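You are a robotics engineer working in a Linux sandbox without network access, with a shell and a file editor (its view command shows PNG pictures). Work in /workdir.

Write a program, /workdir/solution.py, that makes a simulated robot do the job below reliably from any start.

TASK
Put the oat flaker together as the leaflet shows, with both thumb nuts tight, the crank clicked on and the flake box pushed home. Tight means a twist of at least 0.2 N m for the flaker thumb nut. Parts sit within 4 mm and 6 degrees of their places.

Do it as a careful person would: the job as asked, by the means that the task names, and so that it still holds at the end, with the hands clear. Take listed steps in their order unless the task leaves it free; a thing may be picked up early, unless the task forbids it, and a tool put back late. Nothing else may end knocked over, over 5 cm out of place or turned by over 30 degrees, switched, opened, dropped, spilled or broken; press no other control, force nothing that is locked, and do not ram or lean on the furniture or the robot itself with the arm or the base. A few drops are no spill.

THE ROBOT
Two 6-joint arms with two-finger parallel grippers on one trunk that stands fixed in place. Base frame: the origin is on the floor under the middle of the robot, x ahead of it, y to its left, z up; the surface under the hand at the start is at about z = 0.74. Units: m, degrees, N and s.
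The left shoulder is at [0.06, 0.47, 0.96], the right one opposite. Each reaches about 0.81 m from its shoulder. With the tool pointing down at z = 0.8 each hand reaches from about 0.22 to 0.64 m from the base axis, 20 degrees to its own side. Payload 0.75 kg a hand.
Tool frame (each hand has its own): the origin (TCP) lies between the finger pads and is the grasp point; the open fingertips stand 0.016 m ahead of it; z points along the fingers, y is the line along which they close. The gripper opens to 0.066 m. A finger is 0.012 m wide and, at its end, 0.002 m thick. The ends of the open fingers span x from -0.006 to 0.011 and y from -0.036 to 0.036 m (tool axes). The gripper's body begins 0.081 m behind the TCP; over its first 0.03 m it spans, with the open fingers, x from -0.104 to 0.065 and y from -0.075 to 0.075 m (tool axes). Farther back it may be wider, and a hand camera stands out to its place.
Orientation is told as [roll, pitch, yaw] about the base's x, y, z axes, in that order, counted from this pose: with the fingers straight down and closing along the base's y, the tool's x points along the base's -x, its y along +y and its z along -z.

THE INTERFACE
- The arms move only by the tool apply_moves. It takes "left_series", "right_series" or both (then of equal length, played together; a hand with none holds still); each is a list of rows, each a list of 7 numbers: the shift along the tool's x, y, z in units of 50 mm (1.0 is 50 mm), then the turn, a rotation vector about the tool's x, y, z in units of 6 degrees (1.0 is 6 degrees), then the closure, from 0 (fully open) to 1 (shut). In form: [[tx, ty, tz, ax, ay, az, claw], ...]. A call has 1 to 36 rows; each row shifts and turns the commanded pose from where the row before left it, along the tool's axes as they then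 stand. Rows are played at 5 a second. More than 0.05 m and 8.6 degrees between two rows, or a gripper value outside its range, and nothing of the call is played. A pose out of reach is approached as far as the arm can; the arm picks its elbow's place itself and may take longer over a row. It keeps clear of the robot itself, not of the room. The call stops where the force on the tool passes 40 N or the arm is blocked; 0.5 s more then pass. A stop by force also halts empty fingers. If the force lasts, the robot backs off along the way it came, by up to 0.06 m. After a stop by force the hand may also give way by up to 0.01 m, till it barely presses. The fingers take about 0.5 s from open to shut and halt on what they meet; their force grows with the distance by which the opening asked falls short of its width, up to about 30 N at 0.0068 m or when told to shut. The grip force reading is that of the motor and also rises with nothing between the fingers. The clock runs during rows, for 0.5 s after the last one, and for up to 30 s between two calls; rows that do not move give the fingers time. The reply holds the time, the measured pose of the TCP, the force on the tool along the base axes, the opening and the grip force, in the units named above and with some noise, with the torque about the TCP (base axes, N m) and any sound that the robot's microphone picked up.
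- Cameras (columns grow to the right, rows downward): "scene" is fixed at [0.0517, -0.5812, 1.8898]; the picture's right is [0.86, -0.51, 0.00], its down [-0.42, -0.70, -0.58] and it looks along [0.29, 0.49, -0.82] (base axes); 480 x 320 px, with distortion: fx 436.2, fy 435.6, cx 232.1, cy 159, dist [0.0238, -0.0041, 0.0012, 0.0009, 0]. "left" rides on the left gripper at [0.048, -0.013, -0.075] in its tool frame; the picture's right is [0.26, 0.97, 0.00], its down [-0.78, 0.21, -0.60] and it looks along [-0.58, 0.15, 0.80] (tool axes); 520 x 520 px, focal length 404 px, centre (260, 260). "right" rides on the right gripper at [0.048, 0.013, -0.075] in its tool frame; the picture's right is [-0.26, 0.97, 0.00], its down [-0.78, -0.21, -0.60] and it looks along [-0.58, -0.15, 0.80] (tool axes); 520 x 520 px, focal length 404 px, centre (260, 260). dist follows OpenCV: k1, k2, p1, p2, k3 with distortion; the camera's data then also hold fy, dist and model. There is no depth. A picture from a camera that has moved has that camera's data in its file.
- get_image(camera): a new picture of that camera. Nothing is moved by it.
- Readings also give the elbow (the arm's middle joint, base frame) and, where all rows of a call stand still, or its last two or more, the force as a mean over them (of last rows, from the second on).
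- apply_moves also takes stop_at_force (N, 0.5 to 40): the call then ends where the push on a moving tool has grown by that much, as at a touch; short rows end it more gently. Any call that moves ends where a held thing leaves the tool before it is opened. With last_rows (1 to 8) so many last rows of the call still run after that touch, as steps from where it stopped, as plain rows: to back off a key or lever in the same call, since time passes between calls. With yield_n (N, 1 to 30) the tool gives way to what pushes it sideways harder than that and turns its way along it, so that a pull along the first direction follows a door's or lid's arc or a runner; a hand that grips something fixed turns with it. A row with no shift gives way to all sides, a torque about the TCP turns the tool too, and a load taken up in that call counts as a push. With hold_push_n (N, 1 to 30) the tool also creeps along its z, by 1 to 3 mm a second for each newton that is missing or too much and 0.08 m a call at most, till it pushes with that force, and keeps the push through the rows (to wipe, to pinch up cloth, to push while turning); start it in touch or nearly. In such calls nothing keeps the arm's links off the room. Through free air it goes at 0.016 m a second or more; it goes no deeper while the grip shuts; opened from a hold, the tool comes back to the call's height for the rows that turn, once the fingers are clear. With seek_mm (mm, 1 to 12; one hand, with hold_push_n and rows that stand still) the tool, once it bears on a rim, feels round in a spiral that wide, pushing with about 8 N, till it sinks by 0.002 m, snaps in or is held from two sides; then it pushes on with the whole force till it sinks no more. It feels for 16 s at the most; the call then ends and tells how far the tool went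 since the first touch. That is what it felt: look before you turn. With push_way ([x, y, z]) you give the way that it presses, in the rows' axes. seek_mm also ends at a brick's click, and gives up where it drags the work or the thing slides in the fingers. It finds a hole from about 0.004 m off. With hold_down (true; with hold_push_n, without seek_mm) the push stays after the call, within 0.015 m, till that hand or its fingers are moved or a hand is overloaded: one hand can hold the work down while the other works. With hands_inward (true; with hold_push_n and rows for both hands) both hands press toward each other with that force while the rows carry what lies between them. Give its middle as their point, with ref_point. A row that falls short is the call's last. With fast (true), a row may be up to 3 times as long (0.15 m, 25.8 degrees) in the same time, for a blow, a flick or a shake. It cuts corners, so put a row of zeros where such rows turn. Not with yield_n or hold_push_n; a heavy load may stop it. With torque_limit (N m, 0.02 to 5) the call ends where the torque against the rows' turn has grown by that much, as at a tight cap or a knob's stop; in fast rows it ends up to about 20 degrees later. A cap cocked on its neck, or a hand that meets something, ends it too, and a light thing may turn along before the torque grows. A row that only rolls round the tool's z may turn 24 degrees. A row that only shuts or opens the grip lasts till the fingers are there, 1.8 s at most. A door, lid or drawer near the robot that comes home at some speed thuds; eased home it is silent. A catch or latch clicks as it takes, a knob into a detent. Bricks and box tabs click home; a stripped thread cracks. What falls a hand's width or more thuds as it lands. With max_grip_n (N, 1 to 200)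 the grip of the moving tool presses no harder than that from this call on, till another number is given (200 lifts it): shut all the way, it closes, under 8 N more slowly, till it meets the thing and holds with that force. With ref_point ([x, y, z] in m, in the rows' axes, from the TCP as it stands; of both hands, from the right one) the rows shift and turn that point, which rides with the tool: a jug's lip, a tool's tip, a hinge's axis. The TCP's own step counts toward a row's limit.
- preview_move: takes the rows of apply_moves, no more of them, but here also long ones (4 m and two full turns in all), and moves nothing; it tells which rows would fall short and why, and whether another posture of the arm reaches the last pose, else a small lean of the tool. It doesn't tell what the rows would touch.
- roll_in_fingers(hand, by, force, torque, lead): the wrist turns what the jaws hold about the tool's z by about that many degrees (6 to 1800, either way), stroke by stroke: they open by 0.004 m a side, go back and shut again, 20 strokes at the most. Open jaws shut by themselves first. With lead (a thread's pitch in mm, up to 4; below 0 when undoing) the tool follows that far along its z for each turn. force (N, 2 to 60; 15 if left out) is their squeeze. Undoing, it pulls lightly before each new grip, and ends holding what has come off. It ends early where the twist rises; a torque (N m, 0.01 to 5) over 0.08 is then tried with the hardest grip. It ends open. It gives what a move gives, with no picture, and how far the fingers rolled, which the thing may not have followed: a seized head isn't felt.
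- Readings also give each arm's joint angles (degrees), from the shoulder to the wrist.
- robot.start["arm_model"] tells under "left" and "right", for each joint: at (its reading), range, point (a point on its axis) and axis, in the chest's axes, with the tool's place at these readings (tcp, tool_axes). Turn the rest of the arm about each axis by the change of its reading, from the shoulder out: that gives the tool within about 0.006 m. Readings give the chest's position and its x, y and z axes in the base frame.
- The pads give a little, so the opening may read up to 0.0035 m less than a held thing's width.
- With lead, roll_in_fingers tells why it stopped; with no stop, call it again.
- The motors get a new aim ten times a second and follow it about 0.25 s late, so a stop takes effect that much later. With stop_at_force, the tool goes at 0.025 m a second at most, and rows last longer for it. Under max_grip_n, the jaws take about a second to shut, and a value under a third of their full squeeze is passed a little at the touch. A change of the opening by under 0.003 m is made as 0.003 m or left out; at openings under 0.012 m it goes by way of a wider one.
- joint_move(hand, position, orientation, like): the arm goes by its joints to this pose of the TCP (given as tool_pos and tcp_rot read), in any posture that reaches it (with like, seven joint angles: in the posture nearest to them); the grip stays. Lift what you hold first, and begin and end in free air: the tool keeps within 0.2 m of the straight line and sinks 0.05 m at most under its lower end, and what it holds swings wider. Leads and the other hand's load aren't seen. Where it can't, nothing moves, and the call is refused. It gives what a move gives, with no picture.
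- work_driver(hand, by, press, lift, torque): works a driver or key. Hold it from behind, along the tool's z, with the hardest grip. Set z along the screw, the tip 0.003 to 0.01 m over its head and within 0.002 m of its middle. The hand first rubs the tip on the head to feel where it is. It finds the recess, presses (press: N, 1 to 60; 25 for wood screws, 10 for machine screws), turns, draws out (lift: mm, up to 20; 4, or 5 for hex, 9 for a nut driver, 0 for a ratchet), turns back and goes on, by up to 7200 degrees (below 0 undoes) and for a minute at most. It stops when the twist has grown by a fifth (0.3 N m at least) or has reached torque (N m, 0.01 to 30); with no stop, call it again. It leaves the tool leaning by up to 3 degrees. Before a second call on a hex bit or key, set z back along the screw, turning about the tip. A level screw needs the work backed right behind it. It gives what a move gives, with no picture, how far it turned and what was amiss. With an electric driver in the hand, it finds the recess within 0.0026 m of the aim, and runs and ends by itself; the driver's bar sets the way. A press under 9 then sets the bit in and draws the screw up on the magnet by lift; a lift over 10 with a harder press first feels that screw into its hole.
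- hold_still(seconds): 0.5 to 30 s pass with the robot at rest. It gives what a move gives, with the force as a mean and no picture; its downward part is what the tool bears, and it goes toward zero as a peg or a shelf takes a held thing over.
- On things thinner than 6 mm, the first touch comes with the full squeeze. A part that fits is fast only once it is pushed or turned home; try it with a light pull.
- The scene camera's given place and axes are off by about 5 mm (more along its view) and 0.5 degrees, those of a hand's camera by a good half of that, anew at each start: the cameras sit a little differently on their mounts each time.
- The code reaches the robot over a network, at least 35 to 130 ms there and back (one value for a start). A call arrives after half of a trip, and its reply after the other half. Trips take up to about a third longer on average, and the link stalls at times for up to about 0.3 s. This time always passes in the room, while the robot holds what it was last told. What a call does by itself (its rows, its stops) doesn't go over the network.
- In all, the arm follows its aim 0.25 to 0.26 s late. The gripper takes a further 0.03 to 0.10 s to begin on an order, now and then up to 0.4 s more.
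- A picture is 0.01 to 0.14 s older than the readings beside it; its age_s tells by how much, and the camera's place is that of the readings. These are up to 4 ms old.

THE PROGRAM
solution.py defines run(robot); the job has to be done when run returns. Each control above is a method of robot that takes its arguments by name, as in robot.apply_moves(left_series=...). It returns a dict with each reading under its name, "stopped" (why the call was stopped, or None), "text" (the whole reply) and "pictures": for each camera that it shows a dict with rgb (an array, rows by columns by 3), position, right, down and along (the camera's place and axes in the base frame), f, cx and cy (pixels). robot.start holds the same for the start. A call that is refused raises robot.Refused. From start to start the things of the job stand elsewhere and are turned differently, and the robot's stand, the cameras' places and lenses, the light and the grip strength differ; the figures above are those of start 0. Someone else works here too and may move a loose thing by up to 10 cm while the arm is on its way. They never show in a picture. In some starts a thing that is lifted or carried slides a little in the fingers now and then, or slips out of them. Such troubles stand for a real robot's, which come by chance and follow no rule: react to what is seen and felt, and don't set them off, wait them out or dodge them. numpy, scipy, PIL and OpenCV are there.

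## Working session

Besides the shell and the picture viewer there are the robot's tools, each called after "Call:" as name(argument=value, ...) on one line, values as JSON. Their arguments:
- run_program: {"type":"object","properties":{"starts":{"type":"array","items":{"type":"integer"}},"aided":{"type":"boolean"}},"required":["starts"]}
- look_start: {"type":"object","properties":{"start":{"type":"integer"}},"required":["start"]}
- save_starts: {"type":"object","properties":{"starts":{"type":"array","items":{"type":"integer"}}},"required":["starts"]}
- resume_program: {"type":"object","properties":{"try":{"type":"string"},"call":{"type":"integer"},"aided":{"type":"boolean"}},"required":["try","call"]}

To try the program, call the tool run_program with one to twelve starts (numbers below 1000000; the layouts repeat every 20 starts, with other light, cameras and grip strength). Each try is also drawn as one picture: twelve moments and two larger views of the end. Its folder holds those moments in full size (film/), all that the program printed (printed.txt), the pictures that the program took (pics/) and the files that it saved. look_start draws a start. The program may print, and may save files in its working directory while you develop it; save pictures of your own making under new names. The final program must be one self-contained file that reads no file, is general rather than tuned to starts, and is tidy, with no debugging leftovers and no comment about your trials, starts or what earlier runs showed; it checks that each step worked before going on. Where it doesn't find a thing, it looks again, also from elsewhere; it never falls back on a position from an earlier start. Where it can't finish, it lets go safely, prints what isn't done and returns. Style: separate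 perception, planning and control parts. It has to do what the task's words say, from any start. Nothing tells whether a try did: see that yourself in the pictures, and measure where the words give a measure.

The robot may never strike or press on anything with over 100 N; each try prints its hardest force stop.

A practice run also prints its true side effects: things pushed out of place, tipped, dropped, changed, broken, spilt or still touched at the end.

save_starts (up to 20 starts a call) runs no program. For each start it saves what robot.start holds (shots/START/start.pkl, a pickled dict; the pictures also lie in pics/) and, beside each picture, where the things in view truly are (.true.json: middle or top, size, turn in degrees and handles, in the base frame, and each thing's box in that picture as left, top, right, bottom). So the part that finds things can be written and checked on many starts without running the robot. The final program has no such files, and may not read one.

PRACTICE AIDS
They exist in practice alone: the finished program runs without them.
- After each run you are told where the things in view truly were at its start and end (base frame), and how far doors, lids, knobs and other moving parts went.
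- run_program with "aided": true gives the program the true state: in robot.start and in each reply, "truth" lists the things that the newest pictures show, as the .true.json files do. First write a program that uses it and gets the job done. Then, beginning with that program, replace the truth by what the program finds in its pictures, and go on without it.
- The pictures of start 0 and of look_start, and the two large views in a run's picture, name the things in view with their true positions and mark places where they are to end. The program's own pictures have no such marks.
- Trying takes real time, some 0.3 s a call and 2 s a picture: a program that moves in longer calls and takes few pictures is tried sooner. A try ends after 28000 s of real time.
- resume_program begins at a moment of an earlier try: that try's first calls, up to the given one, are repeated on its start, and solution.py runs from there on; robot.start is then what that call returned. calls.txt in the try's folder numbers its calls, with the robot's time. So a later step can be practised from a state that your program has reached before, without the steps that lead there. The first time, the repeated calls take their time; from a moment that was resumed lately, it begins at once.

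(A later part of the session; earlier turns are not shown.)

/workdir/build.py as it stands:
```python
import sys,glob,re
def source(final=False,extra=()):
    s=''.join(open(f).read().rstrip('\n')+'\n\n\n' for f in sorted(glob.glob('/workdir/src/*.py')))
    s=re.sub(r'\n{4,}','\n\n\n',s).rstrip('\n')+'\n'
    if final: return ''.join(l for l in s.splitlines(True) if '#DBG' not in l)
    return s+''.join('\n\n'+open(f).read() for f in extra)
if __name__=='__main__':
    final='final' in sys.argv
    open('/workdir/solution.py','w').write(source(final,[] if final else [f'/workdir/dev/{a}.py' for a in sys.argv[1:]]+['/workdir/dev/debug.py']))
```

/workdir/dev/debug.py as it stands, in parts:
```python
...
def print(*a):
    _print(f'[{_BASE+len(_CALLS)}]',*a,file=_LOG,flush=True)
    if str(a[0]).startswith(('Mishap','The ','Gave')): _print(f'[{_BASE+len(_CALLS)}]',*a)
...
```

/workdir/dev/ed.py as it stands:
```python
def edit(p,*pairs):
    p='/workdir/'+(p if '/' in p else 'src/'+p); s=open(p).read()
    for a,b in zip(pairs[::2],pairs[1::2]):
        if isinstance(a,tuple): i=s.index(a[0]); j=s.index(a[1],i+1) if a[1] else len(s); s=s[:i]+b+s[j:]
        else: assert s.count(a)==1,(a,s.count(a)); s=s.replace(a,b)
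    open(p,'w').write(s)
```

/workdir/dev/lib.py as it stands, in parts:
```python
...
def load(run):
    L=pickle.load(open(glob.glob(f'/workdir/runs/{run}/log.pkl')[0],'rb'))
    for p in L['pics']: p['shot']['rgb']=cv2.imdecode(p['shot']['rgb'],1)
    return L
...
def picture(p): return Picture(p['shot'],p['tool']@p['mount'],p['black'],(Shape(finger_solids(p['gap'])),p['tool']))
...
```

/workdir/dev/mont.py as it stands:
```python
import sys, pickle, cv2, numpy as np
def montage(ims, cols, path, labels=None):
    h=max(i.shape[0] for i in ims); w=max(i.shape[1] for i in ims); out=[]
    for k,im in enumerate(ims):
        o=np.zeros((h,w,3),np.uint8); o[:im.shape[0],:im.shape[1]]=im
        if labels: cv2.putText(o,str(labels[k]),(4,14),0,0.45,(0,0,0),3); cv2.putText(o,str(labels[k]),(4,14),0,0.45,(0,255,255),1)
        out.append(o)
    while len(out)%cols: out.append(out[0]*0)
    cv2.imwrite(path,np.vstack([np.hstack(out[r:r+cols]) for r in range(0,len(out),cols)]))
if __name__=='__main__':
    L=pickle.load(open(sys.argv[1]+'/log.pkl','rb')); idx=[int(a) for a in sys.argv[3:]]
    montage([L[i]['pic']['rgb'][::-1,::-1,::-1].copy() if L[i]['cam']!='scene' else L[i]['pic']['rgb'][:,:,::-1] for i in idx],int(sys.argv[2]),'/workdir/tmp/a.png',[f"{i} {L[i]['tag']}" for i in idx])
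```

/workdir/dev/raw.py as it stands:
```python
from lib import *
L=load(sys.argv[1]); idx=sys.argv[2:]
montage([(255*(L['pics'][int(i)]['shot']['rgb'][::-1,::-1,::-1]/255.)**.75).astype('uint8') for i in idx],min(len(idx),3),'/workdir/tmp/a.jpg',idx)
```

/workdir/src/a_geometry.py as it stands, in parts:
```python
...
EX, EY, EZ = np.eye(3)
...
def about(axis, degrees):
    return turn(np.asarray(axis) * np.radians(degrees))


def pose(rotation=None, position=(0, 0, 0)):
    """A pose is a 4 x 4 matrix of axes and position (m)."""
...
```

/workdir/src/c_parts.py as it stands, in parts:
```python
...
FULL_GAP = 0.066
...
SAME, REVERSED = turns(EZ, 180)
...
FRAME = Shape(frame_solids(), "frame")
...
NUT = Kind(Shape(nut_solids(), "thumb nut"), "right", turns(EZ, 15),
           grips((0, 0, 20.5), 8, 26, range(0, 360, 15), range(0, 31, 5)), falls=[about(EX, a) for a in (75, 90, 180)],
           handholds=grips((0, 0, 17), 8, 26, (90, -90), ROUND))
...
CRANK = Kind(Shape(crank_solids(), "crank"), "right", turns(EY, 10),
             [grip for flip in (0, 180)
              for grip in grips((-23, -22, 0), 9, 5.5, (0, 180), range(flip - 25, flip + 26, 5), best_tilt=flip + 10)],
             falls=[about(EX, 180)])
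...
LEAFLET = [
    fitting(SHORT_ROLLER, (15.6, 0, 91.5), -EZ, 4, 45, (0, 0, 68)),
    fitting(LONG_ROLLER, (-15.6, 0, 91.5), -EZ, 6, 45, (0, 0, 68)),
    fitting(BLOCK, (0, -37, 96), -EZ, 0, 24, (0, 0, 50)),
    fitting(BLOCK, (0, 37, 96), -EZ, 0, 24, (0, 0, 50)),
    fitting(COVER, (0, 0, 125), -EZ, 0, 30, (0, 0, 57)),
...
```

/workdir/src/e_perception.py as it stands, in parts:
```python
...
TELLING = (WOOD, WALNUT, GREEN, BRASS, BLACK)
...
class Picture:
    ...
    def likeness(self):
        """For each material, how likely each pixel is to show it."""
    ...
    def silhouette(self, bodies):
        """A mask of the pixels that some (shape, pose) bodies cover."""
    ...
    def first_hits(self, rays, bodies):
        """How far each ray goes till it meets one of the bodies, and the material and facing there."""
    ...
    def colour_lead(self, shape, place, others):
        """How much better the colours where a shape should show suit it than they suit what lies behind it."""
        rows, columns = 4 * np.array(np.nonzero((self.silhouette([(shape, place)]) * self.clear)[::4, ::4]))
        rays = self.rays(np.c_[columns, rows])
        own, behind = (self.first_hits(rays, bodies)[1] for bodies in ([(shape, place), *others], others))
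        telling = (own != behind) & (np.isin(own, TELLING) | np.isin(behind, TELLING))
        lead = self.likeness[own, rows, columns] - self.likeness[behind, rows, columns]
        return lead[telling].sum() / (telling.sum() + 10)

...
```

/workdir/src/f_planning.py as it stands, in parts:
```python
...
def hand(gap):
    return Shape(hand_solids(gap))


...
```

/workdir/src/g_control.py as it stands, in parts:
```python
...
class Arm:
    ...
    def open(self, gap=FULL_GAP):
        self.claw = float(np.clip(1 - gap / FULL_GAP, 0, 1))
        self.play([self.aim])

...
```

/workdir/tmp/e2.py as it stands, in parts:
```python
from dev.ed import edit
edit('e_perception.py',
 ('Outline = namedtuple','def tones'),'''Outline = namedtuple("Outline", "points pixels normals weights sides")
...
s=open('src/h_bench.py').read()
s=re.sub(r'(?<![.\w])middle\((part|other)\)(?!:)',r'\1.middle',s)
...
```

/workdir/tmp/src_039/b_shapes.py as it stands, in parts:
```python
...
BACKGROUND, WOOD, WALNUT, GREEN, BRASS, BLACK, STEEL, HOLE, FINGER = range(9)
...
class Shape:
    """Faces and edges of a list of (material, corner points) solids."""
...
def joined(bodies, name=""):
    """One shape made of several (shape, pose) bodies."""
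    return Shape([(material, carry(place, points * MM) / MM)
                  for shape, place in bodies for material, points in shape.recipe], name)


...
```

```bash
cd /workdir/dev && cat > t22.py <<'EOF'
from lib import *
import re
FL=[FRAME]+[joined([(FRAME,SAME),*[(s.kind.shape,s.seat@(pose(about(EY,-90)) if s.kind is CRANK else SAME)) for s in LEAFLET[:i]]],'flaker') for i in range(1,11)]
out=[]
for d in sorted(sum((glob.glob(f'/workdir/runs/{a}*') for a in sys.argv[1:]),[])):
    run=os.path.basename(d); L=load(run); tr=open(d+'/trace.txt').read()
    cks=[int(m) for m in re.findall(r'\[(\d+)\] CHECKPOINT fit',tr)]
    calls={int(m) for m in re.findall(r'\[(\d+)\]\s+(?:inspect|nut \d|Mishap: the thumb nut is not seen)',tr)}
    for n,p in enumerate(L['pics']):
        if p['call'] not in calls and p['call']+1 not in calls: continue
        j=sum(c<p['call'] for c in cks)-1; sh=LEAFLET[j].kind.shape
        fs=[f for f in p['fits'] if f['name']==sh.name and f['result'][2]>.45 and f['result'][3]>20]
        if not fs: continue
        f=max(fs,key=lambda f:f['result'][3])
        oth=[(FL[j],f['others'][0][1])]+[(hand(FULL_GAP),T) for r,T in f['others'][1:]]
        out.append((j,f['result'][2],picture(p).colour_lead(sh,f['result'][0],oth),int(run.split('start')[1]),n))
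o=np.array(out)
for j in range(10):
    m=o[o[:,0]==j]; print(f'{LEAFLET[j].kind.shape.name:14s}',len(m),'lead',np.percentile(m[:,2],[0,2,10,50,90]),[tuple(map(int,r[3:])) for r in m[np.argsort(m[:,2])[:4]]])
EOF
time python t22.py 037 040
```

```text
short roller   28 lead [-0.07  0.03  0.16  0.37  0.53] [(55, 41), (59, 37), (42, 36), (53, 40)]
long roller    10 lead [0.35 0.35 0.36 0.44 0.52] [(68, 52), (61, 53), (53, 52), (60, 48)]
bearing block  42 lead [0.34 0.36 0.46 0.7  0.83] [(43, 63), (63, 81), (59, 63), (60, 62)]
bearing block  42 lead [0.23 0.25 0.29 0.87 0.91] [(56, 76), (70, 73), (71, 73), (51, 75)]
cover          42 lead [0.49 0.53 0.59 0.67 0.78] [(64, 86), (66, 86), (52, 85), (58, 103)]
thumb nut      153 lead [-0.04 -0.    0.02  0.06  0.1 ] [(70, 98), (70, 102), (71, 100), (71, 97)]
thumb nut      186 lead [-0.06 -0.01  0.02  0.13  0.28] [(70, 117), (70, 121), (70, 122), (70, 123)]
hopper         40 lead [0.   0.   0.   0.1  0.42] [(51, 137), (52, 136), (50, 135), (57, 134)]
crank          23 lead [0.68 0.68 0.69 0.78 0.82] [(51, 152), (71, 149), (69, 169), (58, 166)]
flake box      43 lead [0.48 0.59 0.68 0.77 0.89] [(69, 183), (42, 159), (60, 172), (65, 179)]
real	1m14.295s
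user	1m7.912s
sys	0m1.796s
```

```bash
cd /workdir/dev && cat > t23.py <<'EOF'
from lib import *
for run,n,name in [('040_start70',117,'thumb nut'),('040_start70',98,'thumb nut'),('040_start71',100,'thumb nut'),('037_start55',41,'short roller')]:
    p=load(run)['pics'][n]; pic=picture(p); f=max([f for f in p['fits'] if f['name']==name],key=lambda f:f['result'][3]); sh=Shape(f['recipe']); others=[(Shape(r),T) for r,T in f['others']]; place=f['result'][0]
    rows, columns = 4 * np.array(np.nonzero((pic.silhouette([(sh, place)]) * pic.clear)[::4, ::4]))
    rays = pic.rays(np.c_[columns, rows])
    own, behind = (pic.first_hits(rays, bodies)[1] for bodies in ([(sh, place), *others], others))
    t = (own != behind) & (np.isin(own, TELLING) | np.isin(behind, TELLING))
    print(run,n,f['result'][2:],len(t),t.sum(),np.bincount(behind[t],minlength=9),pic.likeness[:,rows[t],columns[t]].mean(1))
EOF
python t23.py; python raw.py 040_start70 117 98 102; python t10.py 040_start70 040_start71 037_start55 040_start60 037_start59 040_start63
```

```text
040_start70 117 (np.float64(0.6338053441466972), np.float64(85.18977630675757)) 735 116 [  0 116   0   0   0   0   0   0   0] [0.1  0.12 0.17 0.03 0.   0.52 0.06 0.   0.  ]
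040_start70 98 (np.float64(0.5565086375160577), np.float64(72.52420564109264)) 720 247 [  0 247   0   0   0   0   0   0   0] [0.08 0.1  0.07 0.01 0.   0.67 0.07 0.   0.  ]
040_start71 100 (np.float64(0.6094578036407782), np.float64(76.49304893495407)) 629 256 [  0 256   0   0   0   0   0   0   0] [0.08 0.07 0.06 0.02 0.   0.7  0.06 0.   0.  ]
037_start55 41 (np.float64(0.6636584660954793), np.float64(22.06000741301373)) 144 35 [ 0 35  0  0  0  0  0  0  0] [0.36 0.34 0.04 0.   0.   0.   0.26 0.   0.  ]
short roller   1 8 q [0.64 0.66 0.69 0.74 0.75] lead [-0.07  0.06  0.29  0.37  0.4 ] [55 41]
short roller   0 43 q [0.18 0.23 0.33 0.53 0.69] lead [-0.88 -0.86 -0.7  -0.42 -0.12] [63 20]
long roller    1 6 q [0.39 0.4  0.44 0.48 0.5 ] lead [0.33 0.36 0.42 0.54 0.62] [55 52]
long roller    0 8 q [0.26 0.27 0.29 0.33 0.35] lead [-0.8  -0.79 -0.67 -0.59 -0.58] [70 35]
bearing block  1 12 q [0.4  0.46 0.52 0.61 0.68] lead [0.36 0.44 0.64 0.83 0.84] [63 81]
bearing block  1 12 q [0.39 0.45 0.54 0.65 0.65] lead [0.16 0.26 0.6  0.89 0.91] [55 78]
cover          1 12 q [0.5  0.56 0.64 0.7  0.71] lead [0.58 0.59 0.65 0.78 0.79] [60 85]
cover          0 20 q [0.1  0.11 0.18 0.25 0.26] lead [-0.89 -0.89 -0.83 -0.34 -0.18] [55 78]
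thumb nut      1 6 q [0.53 0.53 0.58 0.59 0.6 ] lead [0.05 0.07 0.13 0.22 0.25] [ 70 103]
thumb nut      1 6 q [0.64 0.64 0.66 0.71 0.75] lead [0.01 0.03 0.15 0.21 0.24] [ 60 121]
hopper         1 12 q [0.63 0.68 0.72 0.78 0.8 ] lead [0.   0.   0.23 0.41 0.55] [ 71 134]
hopper         0 9 q [0.12 0.13 0.2  0.23 0.31] lead [-0.81 -0.78 -0.73 -0.48 -0.48] [ 63 141]
crank          1 6 q [0.63 0.66 0.69 0.78 0.82] lead [0.68 0.7  0.78 0.81 0.83] [ 71 149]
flake box      1 12 q [0.46 0.47 0.52 0.62 0.64] lead [0.64 0.68 0.79 0.89 0.89] [ 60 172]
flake box      0 1 q [0.19 0.19 0.19 0.19 0.19] lead [-0.97 -0.97 -0.97 -0.97 -0.97] [ 70 154]
```

View /workdir/tmp/a.jpg

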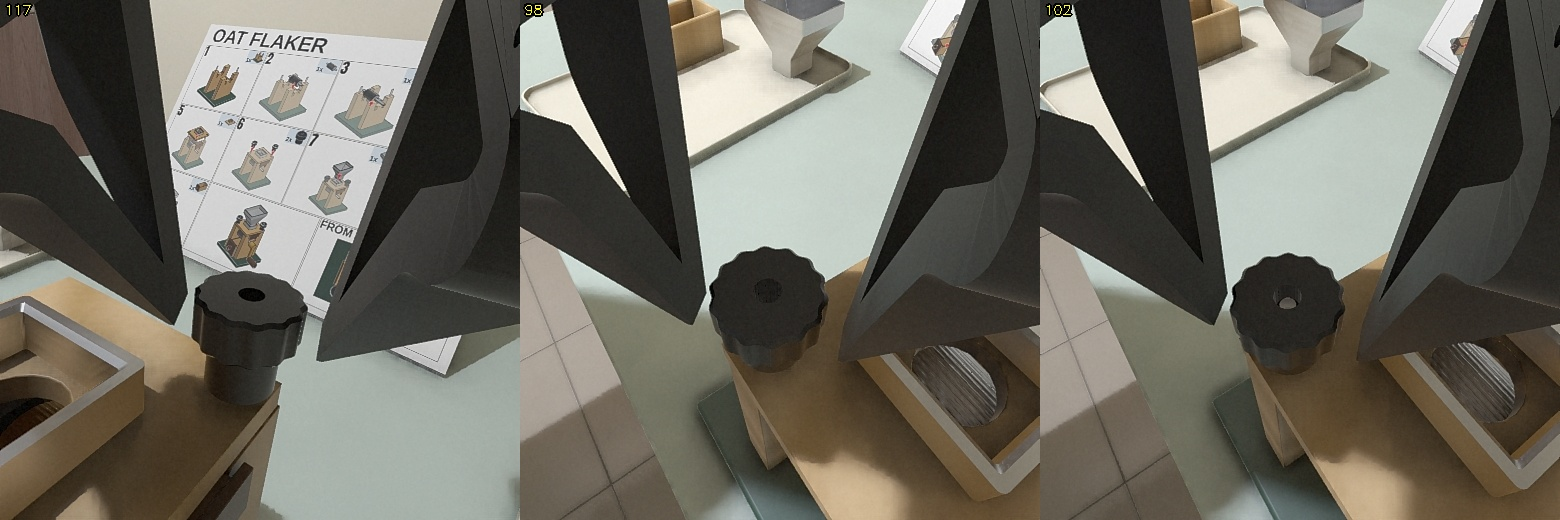

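```bash
cd /workdir && python - <<'EOF'
from dev.ed import edit
edit('e_perception.py',
'''        lead = self.likeness[own, rows, columns] - self.likeness[behind, rows, columns]
''','''        dark_steel = (own == STEEL) * self.likeness[BLACK, rows, columns]
        lead = self.likeness[own, rows, columns] + dark_steel - self.likeness[behind, rows, columns]
''')
EOF
cd dev; (python t22.py 037 040 > ../tmp/o1.txt &) ; python t10.py 040_start70 040_start71 037_start55 040_start60 037_start59 040_start63 040_start61 040_start62 040_start66 040_start67 040_start68 040_start69 037_start42 037_start43 | grep " 0 [0-9]* q"; sleep 20; cat ../tmp/o1.txt
```

```text
short roller   0 99 q [0.18 0.23 0.33 0.54 0.69] lead [-0.91 -0.86 -0.7  -0.4   0.02] [68 20]
long roller    0 16 q [0.22 0.24 0.29 0.34 0.35] lead [-0.83 -0.81 -0.76 -0.57 -0.54] [70 35]
cover          0 49 q [0.09 0.11 0.17 0.24 0.28] lead [-0.9  -0.88 -0.81 -0.31 -0.08] [55 78]
hopper         0 22 q [0.12 0.14 0.2  0.34 0.36] lead [-0.81 -0.77 -0.66 -0.02  0.07] [ 69 142]
flake box      0 2 q [0.19 0.19 0.21 0.22 0.22] lead [-0.98 -0.98 -0.97 -0.97 -0.97] [ 70 154]
short roller   28 lead [-0.07  0.04  0.17  0.38  0.55] [(55, 41), (59, 37), (42, 36), (53, 40)]
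long roller    10 lead [0.36 0.36 0.37 0.48 0.54] [(68, 52), (61, 53), (53, 52), (60, 48)]
bearing block  42 lead [0.34 0.36 0.46 0.7  0.83] [(43, 63), (63, 81), (59, 63), (60, 62)]
bearing block  42 lead [0.23 0.25 0.29 0.87 0.91] [(56, 76), (70, 73), (71, 73), (51, 75)]
cover          42 lead [0.49 0.53 0.59 0.67 0.78] [(64, 86), (66, 86), (52, 85), (58, 103)]
thumb nut      153 lead [0.55 0.58 0.63 0.7  0.78] [(53, 108), (53, 106), (71, 97), (53, 110)]
thumb nut      186 lead [0.36 0.42 0.45 0.82 0.87] [(52, 115), (60, 116), (60, 115), (60, 114)]
hopper         40 lead [0.   0.   0.   0.2  0.75] [(51, 137), (52, 136), (50, 135), (57, 134)]
crank          23 lead [0.68 0.68 0.69 0.78 0.82] [(51, 152), (71, 149), (69, 169), (58, 166)]
flake box      43 lead [0.48 0.59 0.68 0.77 0.89] [(69, 183), (42, 159), (60, 172), (65, 179)]
```

```bash
cd /workdir && python - <<'EOF'
from dev.ed import edit
edit('e_perception.py',
'''        dark_steel = (own == STEEL) * self.likeness[BLACK, rows, columns]
        lead = self.likeness[own, rows, columns] + dark_steel - self.likeness[behind, rows, columns]
''','''        lead = self.likeness[own, rows, columns] - self.likeness[behind, rows, columns]
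        if shape is NUT.shape:
            lead += self.likeness[BLACK, rows, columns]  # Its dark steel looks black where it does not glint.
''')
EOF
python build.py && python -c "import solution" && grep -h "inspect" runs/040_*/trace.txt | tr -s ' ' | awk '{print $3,$4,$5}' | sed 's/\[.*//' | sort | uniq -c
```

```text
     24 bearing block None
     12 cover None 
      3 crank 0 
      9 crank None 
     12 flake box None
     12 hopper None 
     12 long roller None
     12 short roller None
      1 thumb nut 0
     24 thumb nut None
```

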